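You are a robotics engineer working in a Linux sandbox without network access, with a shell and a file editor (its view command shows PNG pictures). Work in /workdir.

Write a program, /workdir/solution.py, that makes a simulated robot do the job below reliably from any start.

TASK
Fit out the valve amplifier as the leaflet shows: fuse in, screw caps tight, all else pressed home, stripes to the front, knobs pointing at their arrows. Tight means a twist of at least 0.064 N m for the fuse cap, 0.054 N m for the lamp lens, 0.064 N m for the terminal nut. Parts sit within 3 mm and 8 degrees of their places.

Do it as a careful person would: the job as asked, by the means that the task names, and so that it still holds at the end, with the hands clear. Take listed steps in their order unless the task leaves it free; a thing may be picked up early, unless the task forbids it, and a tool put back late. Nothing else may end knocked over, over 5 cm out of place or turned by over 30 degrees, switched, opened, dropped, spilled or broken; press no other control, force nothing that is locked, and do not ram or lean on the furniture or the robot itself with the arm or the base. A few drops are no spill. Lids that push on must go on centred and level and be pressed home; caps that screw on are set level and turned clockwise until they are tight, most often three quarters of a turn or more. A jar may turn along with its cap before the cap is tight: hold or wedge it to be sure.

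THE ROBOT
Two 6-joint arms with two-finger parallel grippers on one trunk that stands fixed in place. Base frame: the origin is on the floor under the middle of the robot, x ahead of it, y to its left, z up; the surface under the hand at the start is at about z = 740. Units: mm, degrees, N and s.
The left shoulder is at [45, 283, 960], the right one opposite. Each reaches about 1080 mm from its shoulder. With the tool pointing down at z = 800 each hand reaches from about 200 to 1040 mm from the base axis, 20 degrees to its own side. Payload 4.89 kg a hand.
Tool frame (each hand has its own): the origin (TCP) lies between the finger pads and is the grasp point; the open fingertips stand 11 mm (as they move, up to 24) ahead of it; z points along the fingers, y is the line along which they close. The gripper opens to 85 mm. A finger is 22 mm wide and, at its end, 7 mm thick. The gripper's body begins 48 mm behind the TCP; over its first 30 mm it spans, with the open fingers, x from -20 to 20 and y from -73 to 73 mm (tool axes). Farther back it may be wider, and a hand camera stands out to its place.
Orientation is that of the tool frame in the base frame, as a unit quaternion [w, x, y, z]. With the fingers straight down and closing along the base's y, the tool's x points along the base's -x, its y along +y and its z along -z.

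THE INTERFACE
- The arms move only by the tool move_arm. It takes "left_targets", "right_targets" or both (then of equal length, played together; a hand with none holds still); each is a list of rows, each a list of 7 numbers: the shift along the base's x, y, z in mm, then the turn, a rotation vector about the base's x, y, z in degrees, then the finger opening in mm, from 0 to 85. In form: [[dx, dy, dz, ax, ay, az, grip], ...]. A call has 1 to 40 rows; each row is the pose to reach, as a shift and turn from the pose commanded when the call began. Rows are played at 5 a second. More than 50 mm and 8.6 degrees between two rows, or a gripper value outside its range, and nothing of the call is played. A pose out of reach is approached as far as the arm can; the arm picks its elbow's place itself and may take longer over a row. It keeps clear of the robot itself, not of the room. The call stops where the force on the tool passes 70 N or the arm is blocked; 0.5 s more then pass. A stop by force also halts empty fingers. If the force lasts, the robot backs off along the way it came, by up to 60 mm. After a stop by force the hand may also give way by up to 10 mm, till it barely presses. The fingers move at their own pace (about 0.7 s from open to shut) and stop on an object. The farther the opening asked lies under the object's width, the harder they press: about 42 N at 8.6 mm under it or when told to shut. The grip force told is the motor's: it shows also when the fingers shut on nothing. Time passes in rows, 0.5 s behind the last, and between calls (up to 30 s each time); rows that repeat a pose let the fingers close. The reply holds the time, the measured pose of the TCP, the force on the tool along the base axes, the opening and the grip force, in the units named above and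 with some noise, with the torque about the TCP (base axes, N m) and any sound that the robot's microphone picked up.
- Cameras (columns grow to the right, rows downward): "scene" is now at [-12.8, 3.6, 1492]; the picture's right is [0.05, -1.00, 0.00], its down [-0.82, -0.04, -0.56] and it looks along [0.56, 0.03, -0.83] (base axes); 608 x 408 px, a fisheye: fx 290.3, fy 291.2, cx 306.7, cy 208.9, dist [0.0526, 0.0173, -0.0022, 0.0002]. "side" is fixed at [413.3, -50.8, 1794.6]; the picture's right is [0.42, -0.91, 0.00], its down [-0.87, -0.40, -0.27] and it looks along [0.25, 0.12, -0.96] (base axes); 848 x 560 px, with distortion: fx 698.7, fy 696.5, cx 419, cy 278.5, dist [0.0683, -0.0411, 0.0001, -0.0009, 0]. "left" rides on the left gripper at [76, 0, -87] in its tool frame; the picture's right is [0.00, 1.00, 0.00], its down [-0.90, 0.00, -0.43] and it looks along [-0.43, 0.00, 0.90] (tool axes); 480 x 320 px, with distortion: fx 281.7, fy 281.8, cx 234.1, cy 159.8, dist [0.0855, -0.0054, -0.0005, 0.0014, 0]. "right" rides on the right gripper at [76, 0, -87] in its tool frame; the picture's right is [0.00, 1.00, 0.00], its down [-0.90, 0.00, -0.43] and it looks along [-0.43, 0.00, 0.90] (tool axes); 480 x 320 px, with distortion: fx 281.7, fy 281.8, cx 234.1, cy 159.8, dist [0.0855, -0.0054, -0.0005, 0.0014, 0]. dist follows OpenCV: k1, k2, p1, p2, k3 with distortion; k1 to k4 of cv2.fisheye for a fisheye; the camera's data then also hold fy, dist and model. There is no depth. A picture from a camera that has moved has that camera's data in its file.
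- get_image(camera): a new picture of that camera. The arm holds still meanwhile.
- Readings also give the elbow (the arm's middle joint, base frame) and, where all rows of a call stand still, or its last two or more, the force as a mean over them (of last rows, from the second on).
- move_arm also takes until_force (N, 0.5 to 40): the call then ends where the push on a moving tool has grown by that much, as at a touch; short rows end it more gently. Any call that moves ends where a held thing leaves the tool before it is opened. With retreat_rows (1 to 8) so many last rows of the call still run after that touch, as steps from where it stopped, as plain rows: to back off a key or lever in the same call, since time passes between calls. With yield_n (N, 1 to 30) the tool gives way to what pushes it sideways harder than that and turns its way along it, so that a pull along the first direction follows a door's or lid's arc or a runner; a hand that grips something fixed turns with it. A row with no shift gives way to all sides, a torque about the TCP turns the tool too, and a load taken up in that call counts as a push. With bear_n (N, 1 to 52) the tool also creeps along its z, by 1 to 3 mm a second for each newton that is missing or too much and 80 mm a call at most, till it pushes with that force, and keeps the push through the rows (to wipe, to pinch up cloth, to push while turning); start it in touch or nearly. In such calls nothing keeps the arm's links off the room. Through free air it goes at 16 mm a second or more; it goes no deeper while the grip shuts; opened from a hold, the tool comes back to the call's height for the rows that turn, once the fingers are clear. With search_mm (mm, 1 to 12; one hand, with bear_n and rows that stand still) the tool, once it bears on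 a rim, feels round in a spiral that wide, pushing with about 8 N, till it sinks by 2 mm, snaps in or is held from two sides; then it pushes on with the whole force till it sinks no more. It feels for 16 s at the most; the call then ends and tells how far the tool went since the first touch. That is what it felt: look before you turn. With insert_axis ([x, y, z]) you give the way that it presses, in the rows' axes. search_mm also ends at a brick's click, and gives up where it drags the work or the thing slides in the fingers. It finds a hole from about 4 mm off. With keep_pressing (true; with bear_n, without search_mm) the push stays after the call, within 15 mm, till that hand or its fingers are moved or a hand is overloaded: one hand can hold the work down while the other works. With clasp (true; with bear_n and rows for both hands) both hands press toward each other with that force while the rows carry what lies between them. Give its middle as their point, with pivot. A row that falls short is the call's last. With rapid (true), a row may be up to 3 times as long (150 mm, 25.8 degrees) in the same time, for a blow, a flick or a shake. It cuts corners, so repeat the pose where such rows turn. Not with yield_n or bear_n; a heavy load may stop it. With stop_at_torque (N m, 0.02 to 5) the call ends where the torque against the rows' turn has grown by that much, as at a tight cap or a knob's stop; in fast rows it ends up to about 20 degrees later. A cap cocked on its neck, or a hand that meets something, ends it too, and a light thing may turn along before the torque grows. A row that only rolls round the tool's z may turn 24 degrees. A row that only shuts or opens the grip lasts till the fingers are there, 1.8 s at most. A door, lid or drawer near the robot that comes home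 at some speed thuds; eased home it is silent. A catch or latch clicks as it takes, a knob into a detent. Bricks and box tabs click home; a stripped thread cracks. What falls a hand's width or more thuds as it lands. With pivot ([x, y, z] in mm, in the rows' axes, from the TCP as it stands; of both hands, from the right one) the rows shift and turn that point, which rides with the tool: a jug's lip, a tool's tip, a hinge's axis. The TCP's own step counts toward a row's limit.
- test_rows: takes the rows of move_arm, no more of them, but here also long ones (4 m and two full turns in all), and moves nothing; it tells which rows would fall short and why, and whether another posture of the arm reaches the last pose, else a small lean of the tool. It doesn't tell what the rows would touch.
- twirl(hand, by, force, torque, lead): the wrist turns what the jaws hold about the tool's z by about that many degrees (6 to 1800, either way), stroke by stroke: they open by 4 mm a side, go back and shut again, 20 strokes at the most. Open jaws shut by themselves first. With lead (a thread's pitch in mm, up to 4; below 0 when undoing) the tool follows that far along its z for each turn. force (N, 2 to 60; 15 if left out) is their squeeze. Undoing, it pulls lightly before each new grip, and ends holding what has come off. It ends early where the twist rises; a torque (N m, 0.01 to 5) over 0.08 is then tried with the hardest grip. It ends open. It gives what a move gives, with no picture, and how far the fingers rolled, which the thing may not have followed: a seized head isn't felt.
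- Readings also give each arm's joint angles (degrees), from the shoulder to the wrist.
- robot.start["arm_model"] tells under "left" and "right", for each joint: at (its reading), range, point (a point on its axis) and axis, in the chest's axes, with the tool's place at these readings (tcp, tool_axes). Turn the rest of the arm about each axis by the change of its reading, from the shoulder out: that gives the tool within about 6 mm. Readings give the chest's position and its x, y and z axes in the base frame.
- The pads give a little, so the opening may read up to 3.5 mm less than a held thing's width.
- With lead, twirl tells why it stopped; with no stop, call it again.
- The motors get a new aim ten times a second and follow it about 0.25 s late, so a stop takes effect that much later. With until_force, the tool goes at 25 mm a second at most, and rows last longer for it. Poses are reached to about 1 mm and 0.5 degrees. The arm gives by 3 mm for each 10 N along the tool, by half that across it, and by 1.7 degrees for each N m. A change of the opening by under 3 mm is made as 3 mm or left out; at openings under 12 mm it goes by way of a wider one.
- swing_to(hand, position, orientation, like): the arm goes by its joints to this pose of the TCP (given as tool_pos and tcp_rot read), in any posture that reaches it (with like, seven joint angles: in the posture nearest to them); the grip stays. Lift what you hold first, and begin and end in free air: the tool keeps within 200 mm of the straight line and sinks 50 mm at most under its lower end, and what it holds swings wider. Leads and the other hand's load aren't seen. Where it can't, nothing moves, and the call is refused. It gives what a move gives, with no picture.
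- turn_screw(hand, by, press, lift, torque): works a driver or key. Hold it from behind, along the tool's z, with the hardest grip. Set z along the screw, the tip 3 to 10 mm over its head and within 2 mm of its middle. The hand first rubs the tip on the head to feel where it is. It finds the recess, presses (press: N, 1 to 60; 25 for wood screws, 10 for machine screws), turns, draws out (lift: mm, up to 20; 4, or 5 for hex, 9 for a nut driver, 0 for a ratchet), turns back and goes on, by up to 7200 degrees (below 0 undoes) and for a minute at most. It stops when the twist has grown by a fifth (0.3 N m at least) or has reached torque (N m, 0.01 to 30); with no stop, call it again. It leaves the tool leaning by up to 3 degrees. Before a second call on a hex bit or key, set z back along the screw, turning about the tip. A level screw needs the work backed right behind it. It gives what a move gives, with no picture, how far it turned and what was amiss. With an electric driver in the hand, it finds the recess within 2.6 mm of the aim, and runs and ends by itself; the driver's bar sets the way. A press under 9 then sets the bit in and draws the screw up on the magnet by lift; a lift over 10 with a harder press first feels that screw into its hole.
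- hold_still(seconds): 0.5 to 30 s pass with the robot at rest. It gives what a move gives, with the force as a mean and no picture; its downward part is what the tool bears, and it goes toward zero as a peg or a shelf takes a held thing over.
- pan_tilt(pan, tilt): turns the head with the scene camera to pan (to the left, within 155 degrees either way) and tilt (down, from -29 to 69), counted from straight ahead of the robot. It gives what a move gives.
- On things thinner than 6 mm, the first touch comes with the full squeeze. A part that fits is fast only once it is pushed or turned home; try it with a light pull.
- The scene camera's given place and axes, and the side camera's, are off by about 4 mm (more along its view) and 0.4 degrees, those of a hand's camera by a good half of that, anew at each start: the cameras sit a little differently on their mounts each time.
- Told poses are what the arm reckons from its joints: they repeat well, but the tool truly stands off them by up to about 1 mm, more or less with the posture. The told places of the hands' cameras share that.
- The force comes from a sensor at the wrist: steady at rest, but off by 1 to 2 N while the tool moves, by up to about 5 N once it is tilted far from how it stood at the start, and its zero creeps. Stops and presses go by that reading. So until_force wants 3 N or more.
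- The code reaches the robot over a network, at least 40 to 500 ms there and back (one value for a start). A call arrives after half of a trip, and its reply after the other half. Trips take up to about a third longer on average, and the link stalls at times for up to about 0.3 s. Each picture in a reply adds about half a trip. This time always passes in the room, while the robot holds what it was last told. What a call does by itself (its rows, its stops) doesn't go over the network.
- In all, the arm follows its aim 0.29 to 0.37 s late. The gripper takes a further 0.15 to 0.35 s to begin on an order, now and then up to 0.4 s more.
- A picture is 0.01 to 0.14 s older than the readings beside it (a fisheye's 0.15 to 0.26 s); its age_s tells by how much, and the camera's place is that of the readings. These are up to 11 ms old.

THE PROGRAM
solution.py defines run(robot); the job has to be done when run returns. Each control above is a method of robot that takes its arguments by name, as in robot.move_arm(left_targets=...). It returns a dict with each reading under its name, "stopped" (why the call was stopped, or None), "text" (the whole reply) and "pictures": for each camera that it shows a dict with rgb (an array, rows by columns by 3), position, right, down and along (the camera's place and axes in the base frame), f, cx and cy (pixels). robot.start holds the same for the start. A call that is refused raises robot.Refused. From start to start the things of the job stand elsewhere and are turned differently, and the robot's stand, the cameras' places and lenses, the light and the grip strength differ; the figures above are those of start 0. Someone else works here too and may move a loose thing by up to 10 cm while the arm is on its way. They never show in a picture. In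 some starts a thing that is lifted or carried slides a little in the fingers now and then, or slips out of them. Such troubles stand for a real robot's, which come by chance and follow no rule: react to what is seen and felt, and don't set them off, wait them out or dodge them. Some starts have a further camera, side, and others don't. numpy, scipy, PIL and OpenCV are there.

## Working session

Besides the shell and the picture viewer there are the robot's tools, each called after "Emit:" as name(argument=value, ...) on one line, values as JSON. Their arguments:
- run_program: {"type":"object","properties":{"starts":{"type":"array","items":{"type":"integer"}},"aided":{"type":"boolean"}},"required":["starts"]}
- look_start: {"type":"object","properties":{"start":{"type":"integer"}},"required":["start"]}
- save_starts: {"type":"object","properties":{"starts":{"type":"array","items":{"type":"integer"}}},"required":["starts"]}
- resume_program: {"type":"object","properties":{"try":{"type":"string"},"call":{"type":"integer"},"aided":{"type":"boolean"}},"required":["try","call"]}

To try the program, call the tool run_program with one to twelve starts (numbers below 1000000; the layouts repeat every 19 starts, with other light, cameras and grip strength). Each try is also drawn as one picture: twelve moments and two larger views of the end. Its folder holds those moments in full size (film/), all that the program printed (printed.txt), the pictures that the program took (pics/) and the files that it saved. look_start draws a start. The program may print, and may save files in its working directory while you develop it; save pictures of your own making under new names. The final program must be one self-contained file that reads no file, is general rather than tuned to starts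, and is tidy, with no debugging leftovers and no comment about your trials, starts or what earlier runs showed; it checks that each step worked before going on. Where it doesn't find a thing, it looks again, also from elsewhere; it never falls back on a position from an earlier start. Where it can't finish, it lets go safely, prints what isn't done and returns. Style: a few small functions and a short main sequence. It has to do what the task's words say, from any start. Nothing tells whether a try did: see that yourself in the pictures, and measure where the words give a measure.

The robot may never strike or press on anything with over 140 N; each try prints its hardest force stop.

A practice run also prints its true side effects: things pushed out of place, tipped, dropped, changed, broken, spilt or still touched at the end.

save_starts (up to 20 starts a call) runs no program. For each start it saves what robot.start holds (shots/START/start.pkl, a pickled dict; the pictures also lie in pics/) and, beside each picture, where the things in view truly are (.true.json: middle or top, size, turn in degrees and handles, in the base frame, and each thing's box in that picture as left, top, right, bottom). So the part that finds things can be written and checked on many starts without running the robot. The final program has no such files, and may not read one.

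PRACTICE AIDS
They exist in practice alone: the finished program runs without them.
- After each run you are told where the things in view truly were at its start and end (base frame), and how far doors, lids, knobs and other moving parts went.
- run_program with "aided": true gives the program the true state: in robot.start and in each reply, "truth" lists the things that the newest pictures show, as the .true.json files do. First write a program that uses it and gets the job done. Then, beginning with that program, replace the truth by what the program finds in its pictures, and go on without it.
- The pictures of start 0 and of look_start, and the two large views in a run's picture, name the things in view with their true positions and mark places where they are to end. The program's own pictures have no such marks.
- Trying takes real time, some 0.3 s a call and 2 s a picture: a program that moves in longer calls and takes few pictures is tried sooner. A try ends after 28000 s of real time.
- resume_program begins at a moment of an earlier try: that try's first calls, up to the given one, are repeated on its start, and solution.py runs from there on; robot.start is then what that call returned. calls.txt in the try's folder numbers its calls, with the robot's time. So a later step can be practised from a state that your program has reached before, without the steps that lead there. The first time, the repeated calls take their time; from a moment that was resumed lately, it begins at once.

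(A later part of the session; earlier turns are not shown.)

```bash
cd /workdir/dev; wc -l *.py | tail -40; cat a_core.py b_solid.py c_things.py
```

```text
    44 t22.py
    12 t23.py
    16 t24.py
    14 t25.py
     5 t26.py
    11 t27.py
    24 t28.py
    17 t29.py
    17 t3.py
     8 t30.py
    11 t31.py
    32 t32.py
    12 t33.py
     4 t34.py
    12 t35.py
    10 t36.py
    14 t37.py
    11 t38.py
    13 t39.py
    13 t4.py
    28 t40.py
     6 t5.py
     9 t6.py
     9 t7.py
    23 t8.py
    15 t9.py
    30 vw.py
    17 x_a.py
    20 x_b.py
    21 x_c.py
    23 x_d.py
    10 x_e.py
    32 x_f.py
    32 x_g.py
    32 x_h.py
    10 x_i.py
    74 x_lib.py
    23 x_reach.py
   107 z_dev.py
  3666 total
"""Fit out the valve amplifier, part by part, in the order of its leaflet.

Lengths are in mm, angles in degrees. A pose is a 4 x 4 matrix in the base frame.
A stance is [x, y, z, heading, lean] of a tool: the heading is the way its camera
faces, and the lean swings the fingers from straight down toward the heading.
"""
from collections import Counter
from contextlib import suppress
from dataclasses import dataclass, replace
from functools import cache
from itertools import product

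import cv2
import numpy as np
from scipy.ndimage import distance_transform_edt, gaussian_filter, maximum_filter
from scipy.optimize import least_squares
from scipy.signal import fftconvolve
from scipy.spatial import Delaunay, cKDTree
from scipy.spatial.transform import Rotation

TABLE = 740.0
UP = np.array([0.0, 0.0, 1.0])


class Trouble(Exception):
    """A step went amiss and has to be looked at anew."""


# ---------------------------------------------------------------- geometry

def unit(v):
    return v / (np.linalg.norm(v, axis=-1, keepdims=True) + 1e-12)


def wrap(angle, period=360.0):
    return (angle + period / 2) % period - period / 2


def bearing(v):
    return np.degrees(np.arctan2(v[..., 1], v[..., 0]))


def spoke(angle):
    a = np.radians(angle)
    return np.stack([np.cos(a), np.sin(a), 0 * a], -1)


def pose(place=(0, 0, 0), turn=(0, 0, 0)):
    """The pose with this origin and this rotation vector."""
    m = np.eye(4)
    m[:3, :3] = Rotation.from_rotvec(np.array(turn, float), degrees=True).as_matrix()
    m[:3, 3] = place
    return m


def upright(place, yaw=0.0):
    return pose(place, (0, 0, yaw))


def inverse(m):
    return np.linalg.inv(m)


def carry(m, points):
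    return np.asarray(points, float) @ np.swapaxes(m[..., :3, :3], -1, -2) + (
        m[..., None, :3, 3] if m.ndim > 2 else m[:3, 3])


def turn_between(a, b):
    """The rotation vector that takes the axes of pose a to those of pose b."""
    return Rotation.from_matrix(b[..., :3, :3] @ a[:3, :3].T).as_rotvec(degrees=True)


def tool_pose(stance):
    stance = np.asarray(stance, float)
    ahead, lean = spoke(stance[..., 3]), np.radians(stance[..., 4:])
    m = np.zeros(stance.shape[:-1] + (4, 4))
    m[..., :3, 0] = -ahead * np.cos(lean) - UP * np.sin(lean)
    m[..., :3, 1] = spoke(stance[..., 3] + 90)
    m[..., :3, 2] = ahead * np.sin(lean) - UP * np.cos(lean)
    m[..., :3, 3] = stance[..., :3]
    m[..., 3, 3] = 1
    return m


def stance_of(tool):
    lean = np.degrees(np.arctan2(-tool[2, 0], -tool[2, 2]))
    return np.array([*tool[:3, 3], wrap(bearing(tool[:3, 1]) - 90), lean])


def between(start, end, step, turn):
    """Evenly spaced stances that follow start and finish with end."""
    way = np.asarray(end, float) - start
    count = max(1, int(np.ceil(max(np.linalg.norm(way[:3]) / step, np.linalg.norm(way[3:]) / turn))))
    return start + np.arange(1, count + 1)[:, None] / count * way


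# ---------------------------------------------------------------- solids and outlines

@dataclass
class Solid:
    """A box, or a cylinder round its z, given by its middle's pose and half its sizes."""
    at: np.ndarray
    half: np.ndarray
    round: bool = False

    def moved(self, by):
        return Solid(by @ self.at, self.half, self.round)

    def distance(self, points):
        q = np.abs((points - self.at[:3, 3]) @ self.at[:3, :3])
        if self.round:
            q = np.stack([np.hypot(q[..., 0], q[..., 1]), q[..., 2]], -1) - self.half[1:]
        else:
            q = q - self.half
        return np.linalg.norm(np.maximum(q, 0), axis=-1) + np.minimum(q.max(-1), 0)

    def corners(self, margin=0.0):
        if self.round:
            local = np.vstack([spoke(np.arange(0, 360, 20)) + UP * z for z in (-1, 1)])
        else:
            local = np.array(list(product((-1, 0, 1), repeat=3)))
        return carry(self.at, local * (self.half + margin))

    def balls(self):
        """Spheres that about fill the solid, as rows of centre and radius."""
        radius = min(self.half.min(), 14)
        inner = np.array(list(product(*(np.linspace(radius - h, h - radius, int(np.ceil((h - radius) / (0.8 * radius))) + 1)
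                                        for h in self.half))))
        if self.round:
            inner[:, :2] *= np.minimum(1, (self.half[0] - radius) / np.hypot(inner[:, :1] + 1e-9, inner[:, 1:2]))
        return np.c_[carry(self.at, inner), np.full(len(inner), radius)]


def box(low, high):
    return Solid(pose(np.add(low, high) / 2), np.abs(np.subtract(high, low)) / 2)


def drum(radius, bottom, top, x=0.0, y=0.0):
    return Solid(pose((x, y, (bottom + top) / 2)), np.array([radius, radius, (top - bottom) / 2]), True)


def clearance(solids, points, radii=0.0, enough=40.0):
    """How far each sphere stays from the nearest solid, counted up to enough."""
    room = np.full(points.shape[:-1], float(enough))
    flat = points.reshape(-1, 3)
    bounds = box(flat.min(0), flat.max(0))
    for solid in solids:
        if bounds.distance(solid.at[:3, 3]) < np.linalg.norm(solid.half) + np.max(radii) + enough:
            room = np.minimum(room, solid.distance(points) - radii)
    return room


def arc(centre, radius, angles, shade=0):
    """Outline rows: point, direction, and whether the right side is brighter (1) or darker (-1)."""
    angles = np.asarray(angles, float)
    return np.c_[centre + radius * spoke(angles), spoke(angles + 90), np.full(len(angles), shade)]


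def line(start, end, count, shade=0):
    way = np.subtract(end, start)
    share = (np.arange(count)[:, None] + 0.5) / count
    return np.c_[start + share * way, np.tile([*unit(way), shade], (count, 1))]


def polygon(corners, spacing, shade=0):
    ends = zip(corners, np.roll(corners, -1, 0))
    return np.vstack([line(a, b, int(np.linalg.norm(b - a) / spacing) + 1, shade) for a, b in ends])


def rectangle(x, y, z):
    return np.array([(x, -y, z), (x, y, z), (-x, y, z), (-x, -y, z)], float)


def lathe_outline(profile, eye):
    """The rims and flanks that show from eye of a round thing, given as (radius, height) from below."""
    corners = np.array([(0, profile[0][1]), *profile, (0, profile[-1][1])], float)
    normals = unit(np.diff(corners, axis=0)[:, ::-1] * [1, -1])
    angles, toward, away = np.arange(5.0, 360, 10), bearing(eye), max(np.hypot(*eye[:2]), 1e-6)
    offsets = normals[:, 1] * eye[2] - (normals * corners[:-1]).sum(1)
    faces = normals[:, :1] * away * np.cos(np.radians(angles - toward)) + offsets[:, None] > 0
    rows = []
    for i, (radius, height) in enumerate(profile):
        sharp = normals[i] @ normals[i + 1] < 0.6
        rows.append(arc(UP * height, radius, angles[faces[i] | faces[i + 1] if sharp else faces[i] ^ faces[i + 1]]))
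    for low, high, normal, offset in zip(corners[1:], corners[2:], normals[1:], offsets[1:]):
        count = int(min((high[1] - low[1]) * np.hypot(*unit(eye)[:2]) / 1.6, 18))
        if count and abs(offset) < normal[0] * away:
            for side in np.array([-1, 1]) * np.degrees(np.arccos(-offset / normal[0] / away)):
                rows.append(line(*(r * spoke(toward + side) + UP * z for r, z in (low, high)), count))
    return np.vstack(rows)


# ---------------------------------------------------------------- seeing

MOUNT = pose((75.6, 0, -86.8), (0, -25.43, 0)) @ pose(turn=(0, 0, 90))
SHIFTS, TURNS = np.eye(6)[:3], np.eye(6)[3:]
SLIDING = np.array([SHIFTS[0], SHIFTS[1], TURNS[2]])


def fingertip(gap):
    """How far the fingertips stand ahead of the TCP."""
    return np.sqrt(57.5 ** 2 - (gap / 2 - 5.7) ** 2) - 33.3


def finger_solids(gap):
    tip = fingertip(gap)
    pieces = [(11, 0, 7.5, 0, 15), (11, 0, 14, 6, 42), (14, 0, 33, 40, 60), (19, -gap / 2, 66 - 0.4 * gap, 58, 85)]
    return [box((-x, side * (gap / 2 + inner), tip - back), (x, side * (gap / 2 + outer), tip - front))
            for side in (-1, 1) for x, inner, outer, front, back in pieces]


class View:
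    """A hand camera's picture, freed of lens distortion, and where it was taken from."""

    def __init__(self, picture, arm):
        self.arm, self.gap = arm, arm.gap
        axes = np.array([picture["right"], picture["down"], picture["along"]]).T
        self.tool = pose(arm.tool[:3, 3], Rotation.from_matrix(axes @ MOUNT[:3, :3].T).as_rotvec(degrees=True))
        self.lens = np.array([[picture["f"], 0, picture["cx"]], [0, picture["fy"], picture["cy"]], [0, 0, 1]])
        height, width = picture["rgb"].shape[:2]
        u, v = cv2.initUndistortRectifyMap(self.lens, np.array(picture["dist"], float), None, self.lens,
                                           (width, height), cv2.CV_32FC1)
        rgb = picture["rgb"].astype(np.float32)
        self.rgb = cv2.GaussianBlur(cv2.remap(rgb, u, v, cv2.INTER_CUBIC, borderMode=cv2.BORDER_REPLICATE), (0, 0), 0.5)
        self.grain = 1.0 + 2 * np.median(np.linalg.norm(np.diff(self.rgb, axis=1), axis=-1))
        self.frame = (u > 2) & (u < width - 3) & (v > 2) & (v < height - 3)
        self.frame &= ~self.cover([s.moved(self.tool) for s in finger_solids(self.gap)], 1.5)

    @property
    def camera(self):
        return self.tool @ self.arm.mount

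    @property
    def eye(self):
        return self.camera[:3, 3]

    def project(self, points, mount=None):
        camera = self.camera if mount is None else self.tool @ mount
        local = (points - camera[:3, 3]) @ camera[:3, :3]
        return local[..., :2] / np.maximum(local[..., 2:], 3) * self.lens.diagonal()[:2] + self.lens[:2, 2]

    def sample(self, uv):
        """Colours at pixel places, which come as rows by columns by 2."""
        return cv2.remap(self.rgb, uv.astype(np.float32), None, cv2.INTER_CUBIC, borderMode=cv2.BORDER_REPLICATE)

    def cover(self, solids, margin=0.0):
        """The pixels that these solids fill."""
        mask = np.zeros(self.rgb.shape[:2], np.uint8)
        for solid in solids:
            hull = cv2.convexHull(self.project(solid.corners(margin)).round().astype(np.int32))
            cv2.fillConvexPoly(mask, hull, 1)
        return mask > 0

    def shows(self, points, hidden=None):
        u, v = np.moveaxis(self.project(points).round().astype(int), -1, 0)
        height, width = self.frame.shape
        clear = self.frame if hidden is None else self.frame & ~hidden
        return (u >= 0) & (u < width) & (v >= 0) & (v < height) & clear[v % height, u % width]

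    def in_front(self, solids, point):
        """The pixels filled by those solids that may hide something at point."""
        ray = point + np.linspace(0, 1, 40)[:, None] ** 2 * (self.eye - point)
        return self.cover([s for s in solids if np.argmin(s.distance(ray)) > 0], 1.5)


class Trace:
    """How much of an edge a view shows beside each point of an outline."""
    STEP = 0.5

    def __init__(self, view, rows, place, reach, hidden):
        points = carry(place, rows[:, :3])
        shown = view.shows(points, hidden)
        self.view, self.local, self.points = view, rows[shown, :3], points[shown]
        if not len(self.points):
            return
        self.uv = view.project(self.points)
        along = unit(view.project(self.points + 0.1 * rows[shown, 3:6] @ place[:3, :3].T) - self.uv)
        self.normal = along[:, ::-1] * [-1, 1]
        count = int(reach * view.lens[0, 0] / np.linalg.norm(view.eye - self.points.mean(0)) / self.STEP) + 4
        self.offsets = np.arange(-count, count + 1) * self.STEP
        across = np.arange(-count - 1, count + 2)[None, :, None] * self.STEP * self.normal[:, None]
        colour = sum(view.sample((self.uv + side * along)[:, None] + across) for side in (-1, 0, 1)) / 3
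        change = colour[:, 2:] - colour[:, :-2]
        shade = rows[shown, 6:]
        self.change = np.linalg.norm(change, axis=-1) * (shade * change.sum(-1) >= 0)
        self.strength = self.change / (self.change + 2 * view.grain)

    def nearest(self, within):
        """Offset and strength of the best edge within so many pixels of each point."""
        left, mid, right = self.change[:, :-2], self.change[:, 1:-1], self.change[:, 2:]
        offset = self.offsets[1:-1] + self.STEP * (left - right) / np.minimum(2 * (left - 2 * mid + right), -1e-6)
        strength = self.strength[:, 1:-1] * (mid >= left) * (mid > right)
        merit = strength * np.exp(-0.5 * (offset / within) ** 2)
        best = np.arange(len(mid)), merit.argmax(1)
        return np.where(merit[best] > 0.02, offset[best], 0), np.where(merit[best] > 0.02, strength[best], 0)

    def rates(self, place, moves):
        """Pixels by which each point crosses its edge for one unit of each move of the thing."""
        moved = [carry(nudged(place, 0.1 * move), self.local) for move in moves]
        return np.stack([((self.view.project(m) - self.uv) * self.normal).sum(1) * 10 for m in moved], 1)


def nudged(place, twist):
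    """The pose after a shift and a turn about its own origin, both in base axes."""
    m = pose(turn=twist[3:]) @ place
    m[:3, 3] = place[:3, 3] + twist[:3]
    return m


def trace(views, outline, place, reach, hidden):
    traces = [Trace(v, outline(carry(inverse(place), v.eye)), place, reach, h) for v, h in zip(views, hidden)]
    return [t for t in traces if len(t.points) >= 6]


def fit(views, outline, place, moves, reach, solids=(), covers=()):
    """Slide an outline onto the edges in the views, by up to reach units of each move.

    Solids may hide it and covers do. Returns the pose, the mean edge strength along the
    outline (0 to 1) and the number of points seen.
    """
    sample = outline(np.array([0, 100.0, 200]))[:, :3]
    hidden = [v.in_front(solids, carry(place, sample.mean(0))) | v.cover(covers, 1) for v in views]
    lever = np.linalg.norm(sample, axis=1).max()
    unit_size = np.linalg.norm(moves[:, :3], axis=1) + np.radians(np.linalg.norm(moves[:, 3:], axis=1)) * lever
    tries = np.random.default_rng(0).uniform(-1, 1, (60 * 3 ** min(len(moves), 4), len(moves)))
    for span in [s for s in (reach, reach / 3) if s > 1] + [0, 0, 0]:
        traces = trace(views, outline, place, 1.3 * span * np.linalg.norm(unit_size), hidden)
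        if not traces:
            return place, 0.0, 0
        step = search_step(traces, place, moves, tries * span) if span else polish_step(traces, place, moves)
        place = nudged(place, step @ moves)
    found = [t.nearest(1.0) for t in trace(views, outline, place, 0, hidden)] or [([], [])]
    offset, strength = np.concatenate(found, 1)
    return place, np.sum(strength * np.exp(-(offset / 0.9) ** 2)) / max(len(offset), 1), len(offset)


def search_step(traces, place, moves, steps):
    total = -0.01 * sum(len(t.points) for t in traces) * (steps ** 2).sum(1) / (steps ** 2).max()
    for t in traces:
        index = (t.rates(place, moves) @ steps.T - t.offsets[0]) / t.STEP + 0.5
        ridge = t.strength - 0.7 * cv2.blur(t.strength, (13, 1))
        total += np.take_along_axis(ridge, index.astype(int).clip(0, len(t.offsets) - 1), 1).sum(0)
    return steps[total.argmax()]


def polish_step(traces, place, moves):
    rates = np.vstack([t.rates(place, moves) for t in traces])
    offset, strength = np.concatenate([t.nearest(1.2) for t in traces], 1)
    step = np.zeros(len(moves))
    for _ in range(4):
        weighted = rates.T * strength ** 2 / (1 + ((offset - rates @ step) / 0.5) ** 2)
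        step = np.linalg.solve(weighted @ rates + 0.03 * np.eye(len(moves)), weighted @ offset)
    return step


def level_grid(low, high, z, pitch):
    x, y = np.meshgrid(np.arange(low[0], high[0], pitch), np.arange(low[1], high[1], pitch), indexing="ij")
    return np.stack([x, y, np.full_like(x, z)], -1)


def edge_field(views, grid, solids=()):
    """The edges that the views show in a level grid, as complex numbers: their strength, and twice their angle."""
    total, weights = np.zeros(grid.shape[:2], np.complex64), np.full(grid.shape[:2], 0.02, np.float32)
    for view in views:
        shown = np.argwhere(view.shows(grid[::10, ::10])) * 10
        if not len(shown):
            continue
        window = tuple(slice(max(a - 10, 0), b + 10) for a, b in zip(shown.min(0), shown.max(0)))
        uv = view.project(grid[window]).astype(np.float32)
        colour = cv2.GaussianBlur(view.sample(uv), (0, 0), 0.7)
        x, y = cv2.Sobel(colour, -1, 0, 1) / 4, cv2.Sobel(colour, -1, 1, 0) / 4
        xx, xy, yy = (cv2.transform(a * b, np.ones((1, 3))) for a, b in ((x, x), (x, y), (y, y)))
        clear = cv2.erode((view.frame & ~view.cover(solids, 2)).astype(np.float32), np.ones((5, 5)))
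        weight = cv2.remap(clear, uv, None, cv2.INTER_LINEAR) * unit(view.eye - grid[window])[..., 2] ** 4
        total[window] += weight * (xx - yy + 2j * xy) / (xx + yy + (1.5 * view.grain) ** 2)
        weights[window] += weight
    return gaussian_filter(total / weights, 0.6)


def sightings(edges, grid, rows, yaws, count, allowed=True):
    """The poses in the grid at which a flat outline best matches an edge field, with their scores."""
    pitch = grid[1, 0, 0] - grid[0, 0, 0]
    size = int(np.linalg.norm(rows[:, :2], axis=1).max() / pitch) + 1
    scores = []
    for yaw in yaws:
        cells = size - np.round(carry(upright(0, yaw), rows[:, :3])[:, :2] / pitch).astype(int)
        kernel = np.zeros((2 * size + 1,) * 2, np.complex64)
        np.add.at(kernel, tuple(cells.T), -np.exp(-2j * np.radians(bearing(rows[:, 3:5]) + yaw)) / len(rows))
        scores.append(fftconvolve(edges, kernel, "same").real * allowed)
    best, which = np.max(scores, 0), np.argmax(scores, 0)
    peaks = np.argwhere((best == maximum_filter(best, size)) & (best > 0.05))
    peaks = sorted(map(tuple, peaks), key=lambda cell: -best[cell])[:count]
    return [(upright(grid[cell], yaws[which[cell]]), best[cell]) for cell in peaks]


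def stereo_points(view, neighbours):
    """The points of textured surfaces on which two views from either side agree with this one."""
    def texture(v):
        colour = cv2.pyrDown(np.log(v.rgb.clip(0) + 30))
        return (colour - cv2.blur(colour, (5, 1))) * cv2.erode(v.frame.astype(np.uint8), np.ones((3, 11)))[::2, ::2, None]

    def mean(image):
        return cv2.blur(cv2.transform(image, np.ones((1, 3))), (5, 5))

    half = np.diag([0.5, 0.5, 1.0])
    own, rays, depths = texture(view), inverse(half @ view.lens), 1 / np.linspace(1 / 800, 1 / 160, 130)
    energy, match = mean(own ** 2), np.ones((len(depths), *own.shape[:2]), np.float32)
    for other in neighbours:
        theirs, step = texture(other), inverse(other.camera) @ view.camera
        for layer, depth in zip(match, depths):
            plane = half @ other.lens @ (step[:3, :3] + np.outer(step[:3, 3], UP) / depth) @ rays
            seen = cv2.warpPerspective(theirs, plane, own.shape[1::-1], flags=cv2.WARP_INVERSE_MAP | cv2.INTER_LINEAR)
            np.minimum(layer, 2 * mean(own * seen) / (energy + mean(seen ** 2) + 1e-4), out=layer)
    best = match.argmax(0)
    rival = np.where(np.abs(np.arange(len(depths))[:, None, None] - best) > 5, match, -1).max(0)
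    v, u = np.nonzero((match.max(0) > np.maximum(0.7, rival + 0.08)) & (np.abs(own).max(-1) > 0.015))
    return carry(view.camera, np.c_[u, v, np.ones(len(u))] @ rays.T * depths[best[v, u], None])


def scan(rows):
    """The points above the table that show in rows of views taken side by side, without strays."""
    points = np.vstack([stereo_points(b, (a, c)) for row in rows for a, b, c in zip(row, row[1:], row[2:])])
    points = points[points[:, 2] > TABLE + 13]
    return points[cKDTree(points).query(points, [30])[0][:, 0] < 18]


# ---------------------------------------------------------------- the chassis and the rack

PLATE_MOVES = SLIDING * [[1], [1], [0.4]]
BENCH = (300, -650), (1100, 650)
DECK = 50.0
SHELF = 20.0
CIRCLE = np.arange(7.5, 360, 15)
RINGS = [(-88, -3, 20), (88, -3, 20), (0, 58, 19), (-48, 58, 15), (48, 58, 15)]
DECK_RINGS = np.vstack([arc((x, y, DECK), r, CIRCLE, shade) for x, y, outer in RINGS
                        for r, shade in ((outer, 1), (11.7, -1))])
DECK_MARKS = np.vstack([DECK_RINGS, polygon(rectangle(149.5, 89.5, DECK), 12, -1)])
CHASSIS = [box((-150, -90, 0), (150, 90, DECK)), drum(9, DECK, 72, -128, -62), drum(9, DECK, 61, -87, -62),
           *(drum(4, DECK, 65, x, -62) for x in (-42, 0, 42)), *(drum(5, DECK, 68, x, -62) for x in (87, 128)),
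           *(drum(13, DECK, 57, x, -3) for x in (-29, 29)),
           *(box((side * 82, 47, DECK), (side * 146, 74, 106)) for side in (-1, 1)),
           *(box((side * 89, 33, DECK), (side * 139, 88, 100)) for side in (-1, 1))]
RACK = box((-135, -62.5, 0), (135, 62.5, SHELF))
RACK_HOLES = [(-35, 34, SHELF), (35, 34, SHELF)]
RACK_MARKS = np.vstack([polygon(rectangle(135, 62.5, SHELF), 6), *(arc(hole, 8, np.arange(0, 360, 8)) for hole in RACK_HOLES)])


def find_plate(views, marks, solids=()):
    """The pose of a thing on the table whose level top carries these marks, or None."""
    grid = level_grid(*BENCH, TABLE + marks[0, 2], 2.5)
    for place, score in sightings(edge_field(views, grid, solids), grid, marks, np.arange(0, 360, 2), 1):
        if score > 0.4:
            return fit(views, lambda eye: marks, nudged(place, -marks[0, 2] * SHIFTS[2]), PLATE_MOVES, 6, solids)[0]


def calibrate(views, chassis):
    """Find how the camera sits on its hand from views of the deck from all round; returns the chassis's pose."""
    arm, free = views[0].arm, np.vstack([SLIDING, SHIFTS[2]]) * [[1], [1], [0.3], [1]]
    for reach in (9, 2, 0):
        seen = [fit([view], lambda eye: DECK_MARKS, chassis, free, reach) for view in views]
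        traces = [Trace(view, DECK_RINGS, place, 0, None) for view, (place, quality, _) in zip(views, seen) if quality > 0.4]
        edges = [(t, *t.nearest(1.2)) for t in traces if len(t.points) > 20]
        if len(edges) < 4:
            raise Trouble("the deck did not show well enough to set up a camera")

        def guess(x, start=upright([*chassis[:2, 3], TABLE], bearing(chassis[:3, 0]))):
            return MOUNT @ pose(x[:3], x[3:6]), nudged(start, np.r_[x[6:9], 0, 0, x[9]])

        def misfit(x):
            mount, place = guess(x)
            off = np.concatenate([(((t.view.project(carry(place, t.local), mount) - t.uv) * t.normal).sum(1) - offset)
                                  * strength for t, offset, strength in edges])
            return np.r_[off / np.sqrt(1 + np.abs(off) / 0.3), x[:3] / 5, x[3:6] / 0.6, x[8] / 2]

        arm.mount, chassis = guess(least_squares(misfit, np.zeros(10)).x)
    return chassis
```

```bash
cd /workdir/dev; cat d_arm.py e_parts.py
```

```text
# ---------------------------------------------------------------- the arms

SPAN, ROLL = 812.0, 165.0
STROKE = 90     # how far the hand turns at a time when it screws something on
PARKED = (280, 640, 1080, 20, 0)
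PALM = [box((-20, -40, -85), (20, 40, -48)), drum(38, -113, -85), box((62, -22, -118), (97, 22, -81)),
        box((-55, -17, -129), (-30, 17, -78))]
WRIST_BALLS = [(50, 0, -120, 22), (0, 0, -145, 42), (0, 0, -195, 45), (0, 0, -242, 60)]
TRUNK = [box((-200, -480, 0), (130, 480, 1050)), box((-200, -130, 0), (130, 130, 1600))]


@cache
def hand_balls(gap):
    return np.vstack([solid.balls() for solid in PALM + finger_solids(gap)] + [WRIST_BALLS])


def raised(stance, by):
    return stance + np.multiply.outer(by, [0, 0, 1, 0, 0])


def backed(stance, by):
    """The stance drawn back along its own fingers."""
    way = tool_pose(stance)[..., :3, 2] * np.asarray(by)[..., None]
    return stance - np.concatenate([way, 0 * way[..., :2]], -1)


class Arm:
    """One arm: its readings, its reach and its plain moves."""

    def __init__(self, robot, side):
        self.robot, self.side = robot, side
        self.sign = 1 if side == "left" else -1
        self.shoulder = np.array(robot.start["chest position"]) + (60, 420 * self.sign, 0)
        self.mount, self.grip, self.snapped = MOUNT, 85.0, False
        self.load = self.hold = self.origin = None
        self.tried = np.zeros((0, 5))       # the stances with which it has reached for parts
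        self.read(robot.start)

    def read(self, reply):
        w, x, y, z = reply[self.side + "_tcp_rot"]
        self.tool = pose(reply[self.side + "_tool_pos"], Rotation.from_quat([x, y, z, w]).as_rotvec(degrees=True))
        self.gap, self.force = reply[self.side + "_finger_gap"], np.array(reply[self.side + "_contact_force"])
        self.snapped |= "snap" in str(reply.get("heard"))
        return reply

    def mirrored(self, stance):
        """This arm's match of a stance of the left arm."""
        return np.array(stance, float) * [1, self.sign, 1, self.sign, 1]

    def links(self, tool):
        """Where the wrist's joints lie for tool poses, how far the arm spans and how far the hand rolls."""
        z = tool[..., :3, 2]
        wrist = tool[..., :3, 3] - 242 * z
        out = wrist - self.shoulder
        aside = np.degrees(np.arcsin(np.minimum(134 / np.hypot(out[..., 0], out[..., 1]), 1)))
        plane = bearing(out) + self.sign * aside
        across = spoke(plane + 90)
        stem = unit(np.cross(z, across))
        joints = np.stack([wrist - 100 * stem + self.sign * share * across for share in (0, 67, 134)], -2)
        roll = np.degrees(np.arctan2((tool[..., :3, 1] * stem).sum(-1), -(tool[..., :3, 0] * stem).sum(-1)))
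        return joints, np.linalg.norm(joints[..., -1, :] - self.shoulder, axis=-1), roll, plane

    def leeway(self, stance):
        """About how far the arm is from its joints' ends, from the other shoulder and from folding onto itself."""
        tool = tool_pose(stance)
        _, span, roll, plane = self.links(tool)
        fold = (tool[..., :3, 2] * spoke(plane + 90 * self.sign)).sum(-1)
        return np.min([SPAN - span, span - 220, 2 * (ROLL - np.abs(roll)), 5 * (57 + plane * self.sign), 200 * (0.76 - fold)], 0)

    def strain(self, stance):
        """A cost that grows as the arm nears its limits."""
        _, span, roll, _ = self.links(tool_pose(stance))
        return (span - 770).clip(0) / 10 + (np.abs(roll) - 110).clip(0) / 15

    def within_reach(self, stance):
        """The stance, drawn toward the shoulder as far as needed."""
        nearer = stance + np.outer(np.arange(0, 300, 5), [*unit(self.shoulder[:2] - stance[:2]), 0, 0, 0])
        return nearer[(self.leeway(nearer) > 0).argmax()]

    def unwound(self, stance):
        """The same stance, with its heading counted the way that the wrist really turns."""
        *_, roll, plane = self.links(tool_pose(stance))
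        return np.r_[stance[:3], plane - roll + wrap(stance[3] - plane + roll), stance[4]]

    @property
    def stance(self):
        return self.unwound(stance_of(self.tool))

    def stance_for(self, place):
        """The stance that puts the held part at this pose."""
        return stance_of(place @ inverse(self.hold))

    def play(self, stances, **options):
        return self.follow(tool_pose(stances), **options)

    def follow(self, tools, **options):
        """Play tool poses as the rows of one call; returns why it was stopped, if it was."""
        shifts = np.round(tools[:, :3, 3] - self.tool[:3, 3])
        rows = np.c_[shifts, turn_between(self.tool, tools), np.full(len(tools), self.grip)]
        stopped = self.read(self.robot.move_arm(**{self.side + "_targets": rows.tolist()}, **options))["stopped"]
        if self.load:
            self.load.place = self.tool @ self.hold
            if self.gap < self.load.kind.radius:
                name, self.load = self.load.kind.name, None
                raise Trouble(f"the {name} left the fingers")
        return stopped

    def glide(self, goal, step=35.0):
        """Go straight through free air."""
        for allowed in (1.2, 4):
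            path = between(self.stance, self.unwound(goal), step, 8)
            for first in range(0, len(path), 20):
                if stopped := self.play(path[first:first + 20]):
                    raise Trouble(f"the {self.side} arm was {stopped}")
            if np.linalg.norm(self.tool[:3, 3] - goal[:3]) < allowed:
                return
        raise Trouble(f"the {self.side} arm fell short")

    def feel(self, goal, force, step=2.0):
        """Creep straight to the goal; tells whether a touch ended the move before."""
        path = between(self.stance, self.unwound(goal), step, 3)
        return any(self.play(path[first:first + 40], until_force=force) for first in range(0, len(path), 40))

    def sink(self, level, force, step=2.0):
        """Creep straight down to below the level, till a touch; returns how far above the level that was."""
        self.feel(raised(self.stance, level - self.stance[2] - 4 - force / 2), force, step)
        return self.stance[2] - level

    def search(self, spread):
        """Feel round in a spiral while bearing down."""
        self.play([self.stance] * 2, bear_n=9, search_mm=spread, insert_axis=[0, 0, -1])

    def is_caught(self):
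        """Whether a nudge to either side shows the held part to stand in something."""
        aside, pushes = np.round(2.3 * self.tool[:3, 1]), []
        for shift in (aside + UP, -2 * aside, aside - UP):
            self.play([self.stance + np.r_[shift, 0, 0]] * 3)
            pushes.append(self.force @ unit(aside))
        return pushes[1] - pushes[0] > 3

    def stroke(self, lead):
        """Screw on by one stroke and turn the open hand back; tells whether the twist rose."""
        start = self.tool
        reply = self.read(self.robot.twirl(hand=self.side, by=STROKE, force=15, torque=0.1, lead=lead))
        self.grip, back = self.gap, bearing((inverse(self.tool) @ start)[:3, 0])
        self.follow(np.array([self.tool @ upright(0, turn) for turn in np.linspace(0, back, int(abs(back) / 8) + 2)]))
        return "torque" in (reply["stopped"] or "")

    def rise(self, by):
        self.play(between(self.stance, raised(self.stance, by), 15, 8))

    def set_grip(self, grip):
        self.grip = float(np.clip(grip, 0, 85))
        self.play([self.stance] * 2)

    def look(self):
        return View(self.robot.get_image(camera=self.side)["pictures"][self.side], self)


# ---------------------------------------------------------------- the parts

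@dataclass(eq=False)
class Kind:
    """A sort of part. Its own frame stands in the middle of its bottom, with x toward its mark."""
    name: str
    profile: list       # (radius, height) from below
    tint: tuple         # logarithms of red over green and of blue over green; None for glass
    holds: tuple        # heights at which the fingertips may take it, best first
    pins: float = 0     # how far its pins stand out below
    mark: tuple = ()    # the ends of its stripe or pointer, as (radius, height)
    period: float = 0   # the turn after which it fits its seat again; 0 if any turn will do
    lead: float = 0     # the pitch of its thread
    flats: float = 0    # the angle between its flats, if it has any

    @property
    def radius(self):
        return max(r for r, _ in self.profile)

    @property
    def height(self):
        return self.profile[-1][1]


GREY = (0.03, -0.06)
FUSE = Kind("fuse", [(3.1, 0), (3.1, 32)], None, (22,))
FUSE_CAP = Kind("fuse cap", [(9.1, 0), (9.1, 25.5)], GREY, (10,), lead=1.5)
LENS = Kind("lamp lens", [(8.8, 0), (8.8, 9), (7.3, 13.5), (4, 16.5), (1, 17.5)], (0.49, -1.35), (3,), lead=1.25)
BLACK_NUT = Kind("black nut", [(7.6, 0), (7.6, 16)], GREY, (4,), lead=1.0)
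RED_NUT = Kind("red nut", [(7.6, 0), (7.6, 16)], (0.8, -0.07), (4,), lead=1.0)
KNOB = Kind("knob", [(11, 0), (11, 16)], GREY, (4,), mark=((4, 16.5), (10, 16.5)), period=360, flats=30)
CAPACITOR = Kind("capacitor", [(13.4, 0), (13.4, 54)], (-0.33, 0.38), (25, 36), 11, ((13.5, 4), (13.5, 40)), 360)
CAN = Kind("screening can", [(15, 0), (15, 56), (13.3, 58)], GREY, (30, 40))
DRIVER = Kind("driver valve", [(10, 0), (10, 40), (7, 47), (3, 50)], None, (22,), 10, period=90)
RECTIFIER = Kind("rectifier", [(16.5, 0), (16, 72), (12, 81), (5, 86)], None, (45, 56), 14, ((17, 3), (17, 17)), 360)
OUTPUT = Kind("output valve", [(16.7, 0), (16.7, 26), (21.3, 65), (20, 76), (13, 92), (11, 103), (4, 108)],
              None, (52,), 14, ((17, 3), (17, 21)), 360)
RACK_STOCK = [(FUSE, -105, 34, 4), (DRIVER, -105, -34, SHELF), (DRIVER, -35, -34, SHELF), (RECTIFIER, 35, -34, SHELF),
              (OUTPUT, 105, -34, SHELF), (OUTPUT, 105, 34, SHELF)]


@dataclass(eq=False)
class Seat:
    """Where a part belongs on the chassis, as the leaflet shows it."""
    kind: Kind
    at: tuple           # of the part's bottom, when it is home
    entry: float        # how far above home it first meets the seat
    slack: float        # how near to home it comes under a light push once it has entered
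    turns: float = 0    # of its thread
    facing: float = -90

    @property
    def snaps(self):
        return not self.turns and self.kind is not FUSE

    @property
    def hover(self):
        return self.entry + 16

    def place(self, chassis, like=None):
        """The pose of the part at home; of all that will do, the one that is turned most like the given pose."""
        home, period = chassis @ upright(self.at, self.facing), self.kind.period
        turn = 0 if like is None else wrap(bearing(like[:3, 0]) - bearing(home[:3, 0]))
        return home @ upright(0, period * round(turn / period) if period else turn)

    def holds(self, part, chassis):
        return part.matches(Part(self.kind, self.place(chassis)))


SEATS = [Seat(FUSE, (-128, -62, 52), 20, 9), Seat(FUSE_CAP, (-128, -62, 62), 22, 5, 1.8), Seat(LENS, (-87, -62, 54), 7, 4.7, 2),
         Seat(BLACK_NUT, (128, -62, 55), 13, 7, 6), Seat(RED_NUT, (87, -62, 55), 13, 7, 6),
         *(Seat(KNOB, (x, -62, 53), 11, 6, facing=90) for x in (-42, 0, 42)),
         *(Seat(CAPACITOR, (x, 58, DECK), 11, 8) for x in (-48, 48)),
         *(Seat(DRIVER, (x, -3, DECK), 10, 7.5) for x in (-29, 29)),
         *(Seat(CAN, (x, -3, DECK), 50, 4.2) for x in (-29, 29)),
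         Seat(RECTIFIER, (0, 58, DECK), 14, 9), *(Seat(OUTPUT, (x, -3, DECK), 14, 9) for x in (-88, 88))]


def lying_pose(kind, middle, toward):
    """The pose of a part that lies with its middle there and its top toward that bearing."""
    return upright(middle, toward) @ pose((-kind.height / 2, 0, 0), (0, 90, 0))


@dataclass(eq=False)
class Part:
    kind: Kind
    place: np.ndarray
    keyed: bool = False     # whether its turn about its own axis is known
    seated: bool = False    # whether it has been put in its seat, and only awaits the check
    score: float = 0.0      # how well it stood out in the survey
    quality: float = 0.0    # how well its outline showed when it was last fitted

    @property
    def lies(self):
        return abs(self.place[2, 2]) < 0.7

    @property
    def inverted(self):
        return self.place[2, 2] < -0.7

    @property
    def middle(self):
        return carry(self.place, UP * self.kind.height / 2)

    @property
    def top(self):
        return self.middle[2] + (self.kind.radius if self.lies else self.kind.height / 2)

    @property
    def lift(self):
        """How far it has to be lifted to be clear of what it rests on or in."""
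        return 14 + (0 if self.lies else 16 if self.kind is FUSE else self.kind.pins)

    def solids(self):
        kind = self.kind
        drums = [drum(kind.radius, 0, kind.height)] + [drum(0.5 * kind.radius, -kind.pins, 0)] * (kind.pins > 0)
        return [d.moved(self.place) for d in drums]

    def flipped(self):
        return self.place @ pose(UP * self.kind.height, (180, 0, 0))

    def best_of(self, views):
        return sorted((v for v in views if v.shows(self.middle)), key=lambda v: np.linalg.norm(v.eye - self.middle))[:6]

    def matches(self, other):
        return self.kind is other.kind and np.linalg.norm(self.middle - other.middle) < 15

    def refit(self, views, reach, solids=()):
        """Correct the pose by the views; returns the number of outline points that were in sight."""
        def outline(eye):
            rows = lathe_outline(self.kind.profile, eye)
            return rows[carry(self.place, rows[:, :3])[:, 2] > floor]

        floor = TABLE + SHELF if self.kind is FUSE and abs(self.middle[2] - TABLE - SHELF) < 2 else 0
        moves = SLIDING * [[1], [1], [80 / self.kind.height]] if self.lies else SLIDING[:2]
        self.place, self.quality, seen = fit(views, outline, self.place, moves, reach, solids)
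        return seen

    def has_tint(self, views, solids=()):
        kind = self.kind
        if kind.tint is None:
            return True
        inside = carry(self.place, [0.3 * kind.radius * spoke(a) + UP * kind.height * z
                                    for a in (0, 120, 240) for z in np.linspace(0.2, 0.8, 5)])
        seen = np.vstack([v.sample(v.project(inside)[None])[0][v.shows(inside, v.in_front(solids, self.middle))] for v in views])
        if not len(seen):
            return False
        red, green, blue = np.log(np.median(seen, 0) + 8)
        misses = np.outer(np.linspace(1, 2, 11), kind.tint) - (red - green, blue - green)
        return np.linalg.norm(misses, axis=1).min() < 0.16 + 0.3 * np.hypot(*kind.tint)

    def mark_in(self, view, solids=()):
        """How plainly the view shows the stripe or pointer, and by how much it stands off the part's x."""
        radius, height = np.linspace(*self.kind.mark, 8).T[..., None, None]
        angles = np.arange(-180.0, 180)
        lanes = [carry(self.place, radius * spoke(angles) + side * spoke(angles + 90) + UP * height) for side in (-3, 0, 3)]
        left, mid, right = (np.log(view.sample(view.project(lane)).min(-1).clip(0) + 12) for lane in lanes)
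        outward = UP if np.ptp(height) == 0 else spoke(angles)
        facing = (unit(view.eye - lanes[1]) * (outward @ self.place[:3, :3].T)).sum(-1)
        shown = view.shows(lanes[1], view.in_front(solids, lanes[1].mean((0, 1)))) & (facing > 0.2)
        score = ((mid - np.maximum(left, right)) * shown).sum(0) / np.maximum(shown.sum(0), 4)
        offsets = wrap(angles - angles[score.argmax()])
        weights = (score - 0.4 * score.max()).clip(1e-9) * (np.abs(offsets) < 30)
        return score.max(), angles[score.argmax()] + np.average(offsets, weights=weights)

    def pattern(self, views, solids=()):
        """How much there is to see on the bottom's face, such as pins or a hollow; a middling value if it is unseen."""
        face = carry(self.place, [r * self.kind.radius * spoke(a) for r in (0.15, 0.35, 0.55, 0.75) for a in range(0, 360, 20)])
        for view in views:
            shown = view.shows(face, view.in_front(solids, face[0]))
            if unit(face[0] - view.eye) @ self.place[:3, 2] > 0.15 and shown.mean() > 0.8:
                return np.log(view.sample(view.project(face[shown])[None]).clip(0) + 8).std()
        return 0.2


def flat_outline(kind, lies):
    """The level above its floor at which a part shows best from above, and its outline there."""
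    if not lies:
        radius, level = max(((r, z) for r, z in kind.profile if r > 0.85 * kind.radius), key=lambda corner: corner[1])
        return level, arc(0, radius, np.arange(0, 360, 7.5))
    half, radius = kind.height / 2, kind.radius
    flanks = [line((-half, y * radius, 0), (half, y * radius, 0), 16) for y in (-1, -1, -0.7, -0.35, 0, 0.35, 0.7, 1, 1)]
    ends = [line((x * half, -radius, 0), (x * half, radius, 0), 9) for x in (-1.3, -1.15, -1, -1, 1, 1, 1.15, 1.3)]
    return radius, np.vstack(flanks + ends)


def spot_parts(views, kinds, floor, spread, allowed, solids):
    """Whatever may be one of these kinds of part, standing or lying at the level floor where allowed."""
    grid, fields, parts = level_grid(*spread, floor, 1.3), {}, []
    allowed = allowed(grid)
    for kind, lies in product(kinds, (False, True)):
        level, rows = flat_outline(kind, lies)
        step = round(level / 4) * 4
        if step not in fields:
            fields[step] = edge_field(views, grid + UP * step, solids)
        yaws = np.arange(0, 180, 300 / kind.height) if lies else [0]
        for place, score in sightings(fields[step], grid, rows, yaws, 16, allowed):
            part = Part(kind, lying_pose(kind, place[:3, 3] + UP * level, bearing(place[:3, 0])) if lies else place, score=score)
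            near = part.best_of(views)
            if score > 0.25 and len(near) > 1 and part.has_tint(near, solids) and part.refit(near, 4, solids) > 20:
                parts.append(part)
    return parts
```

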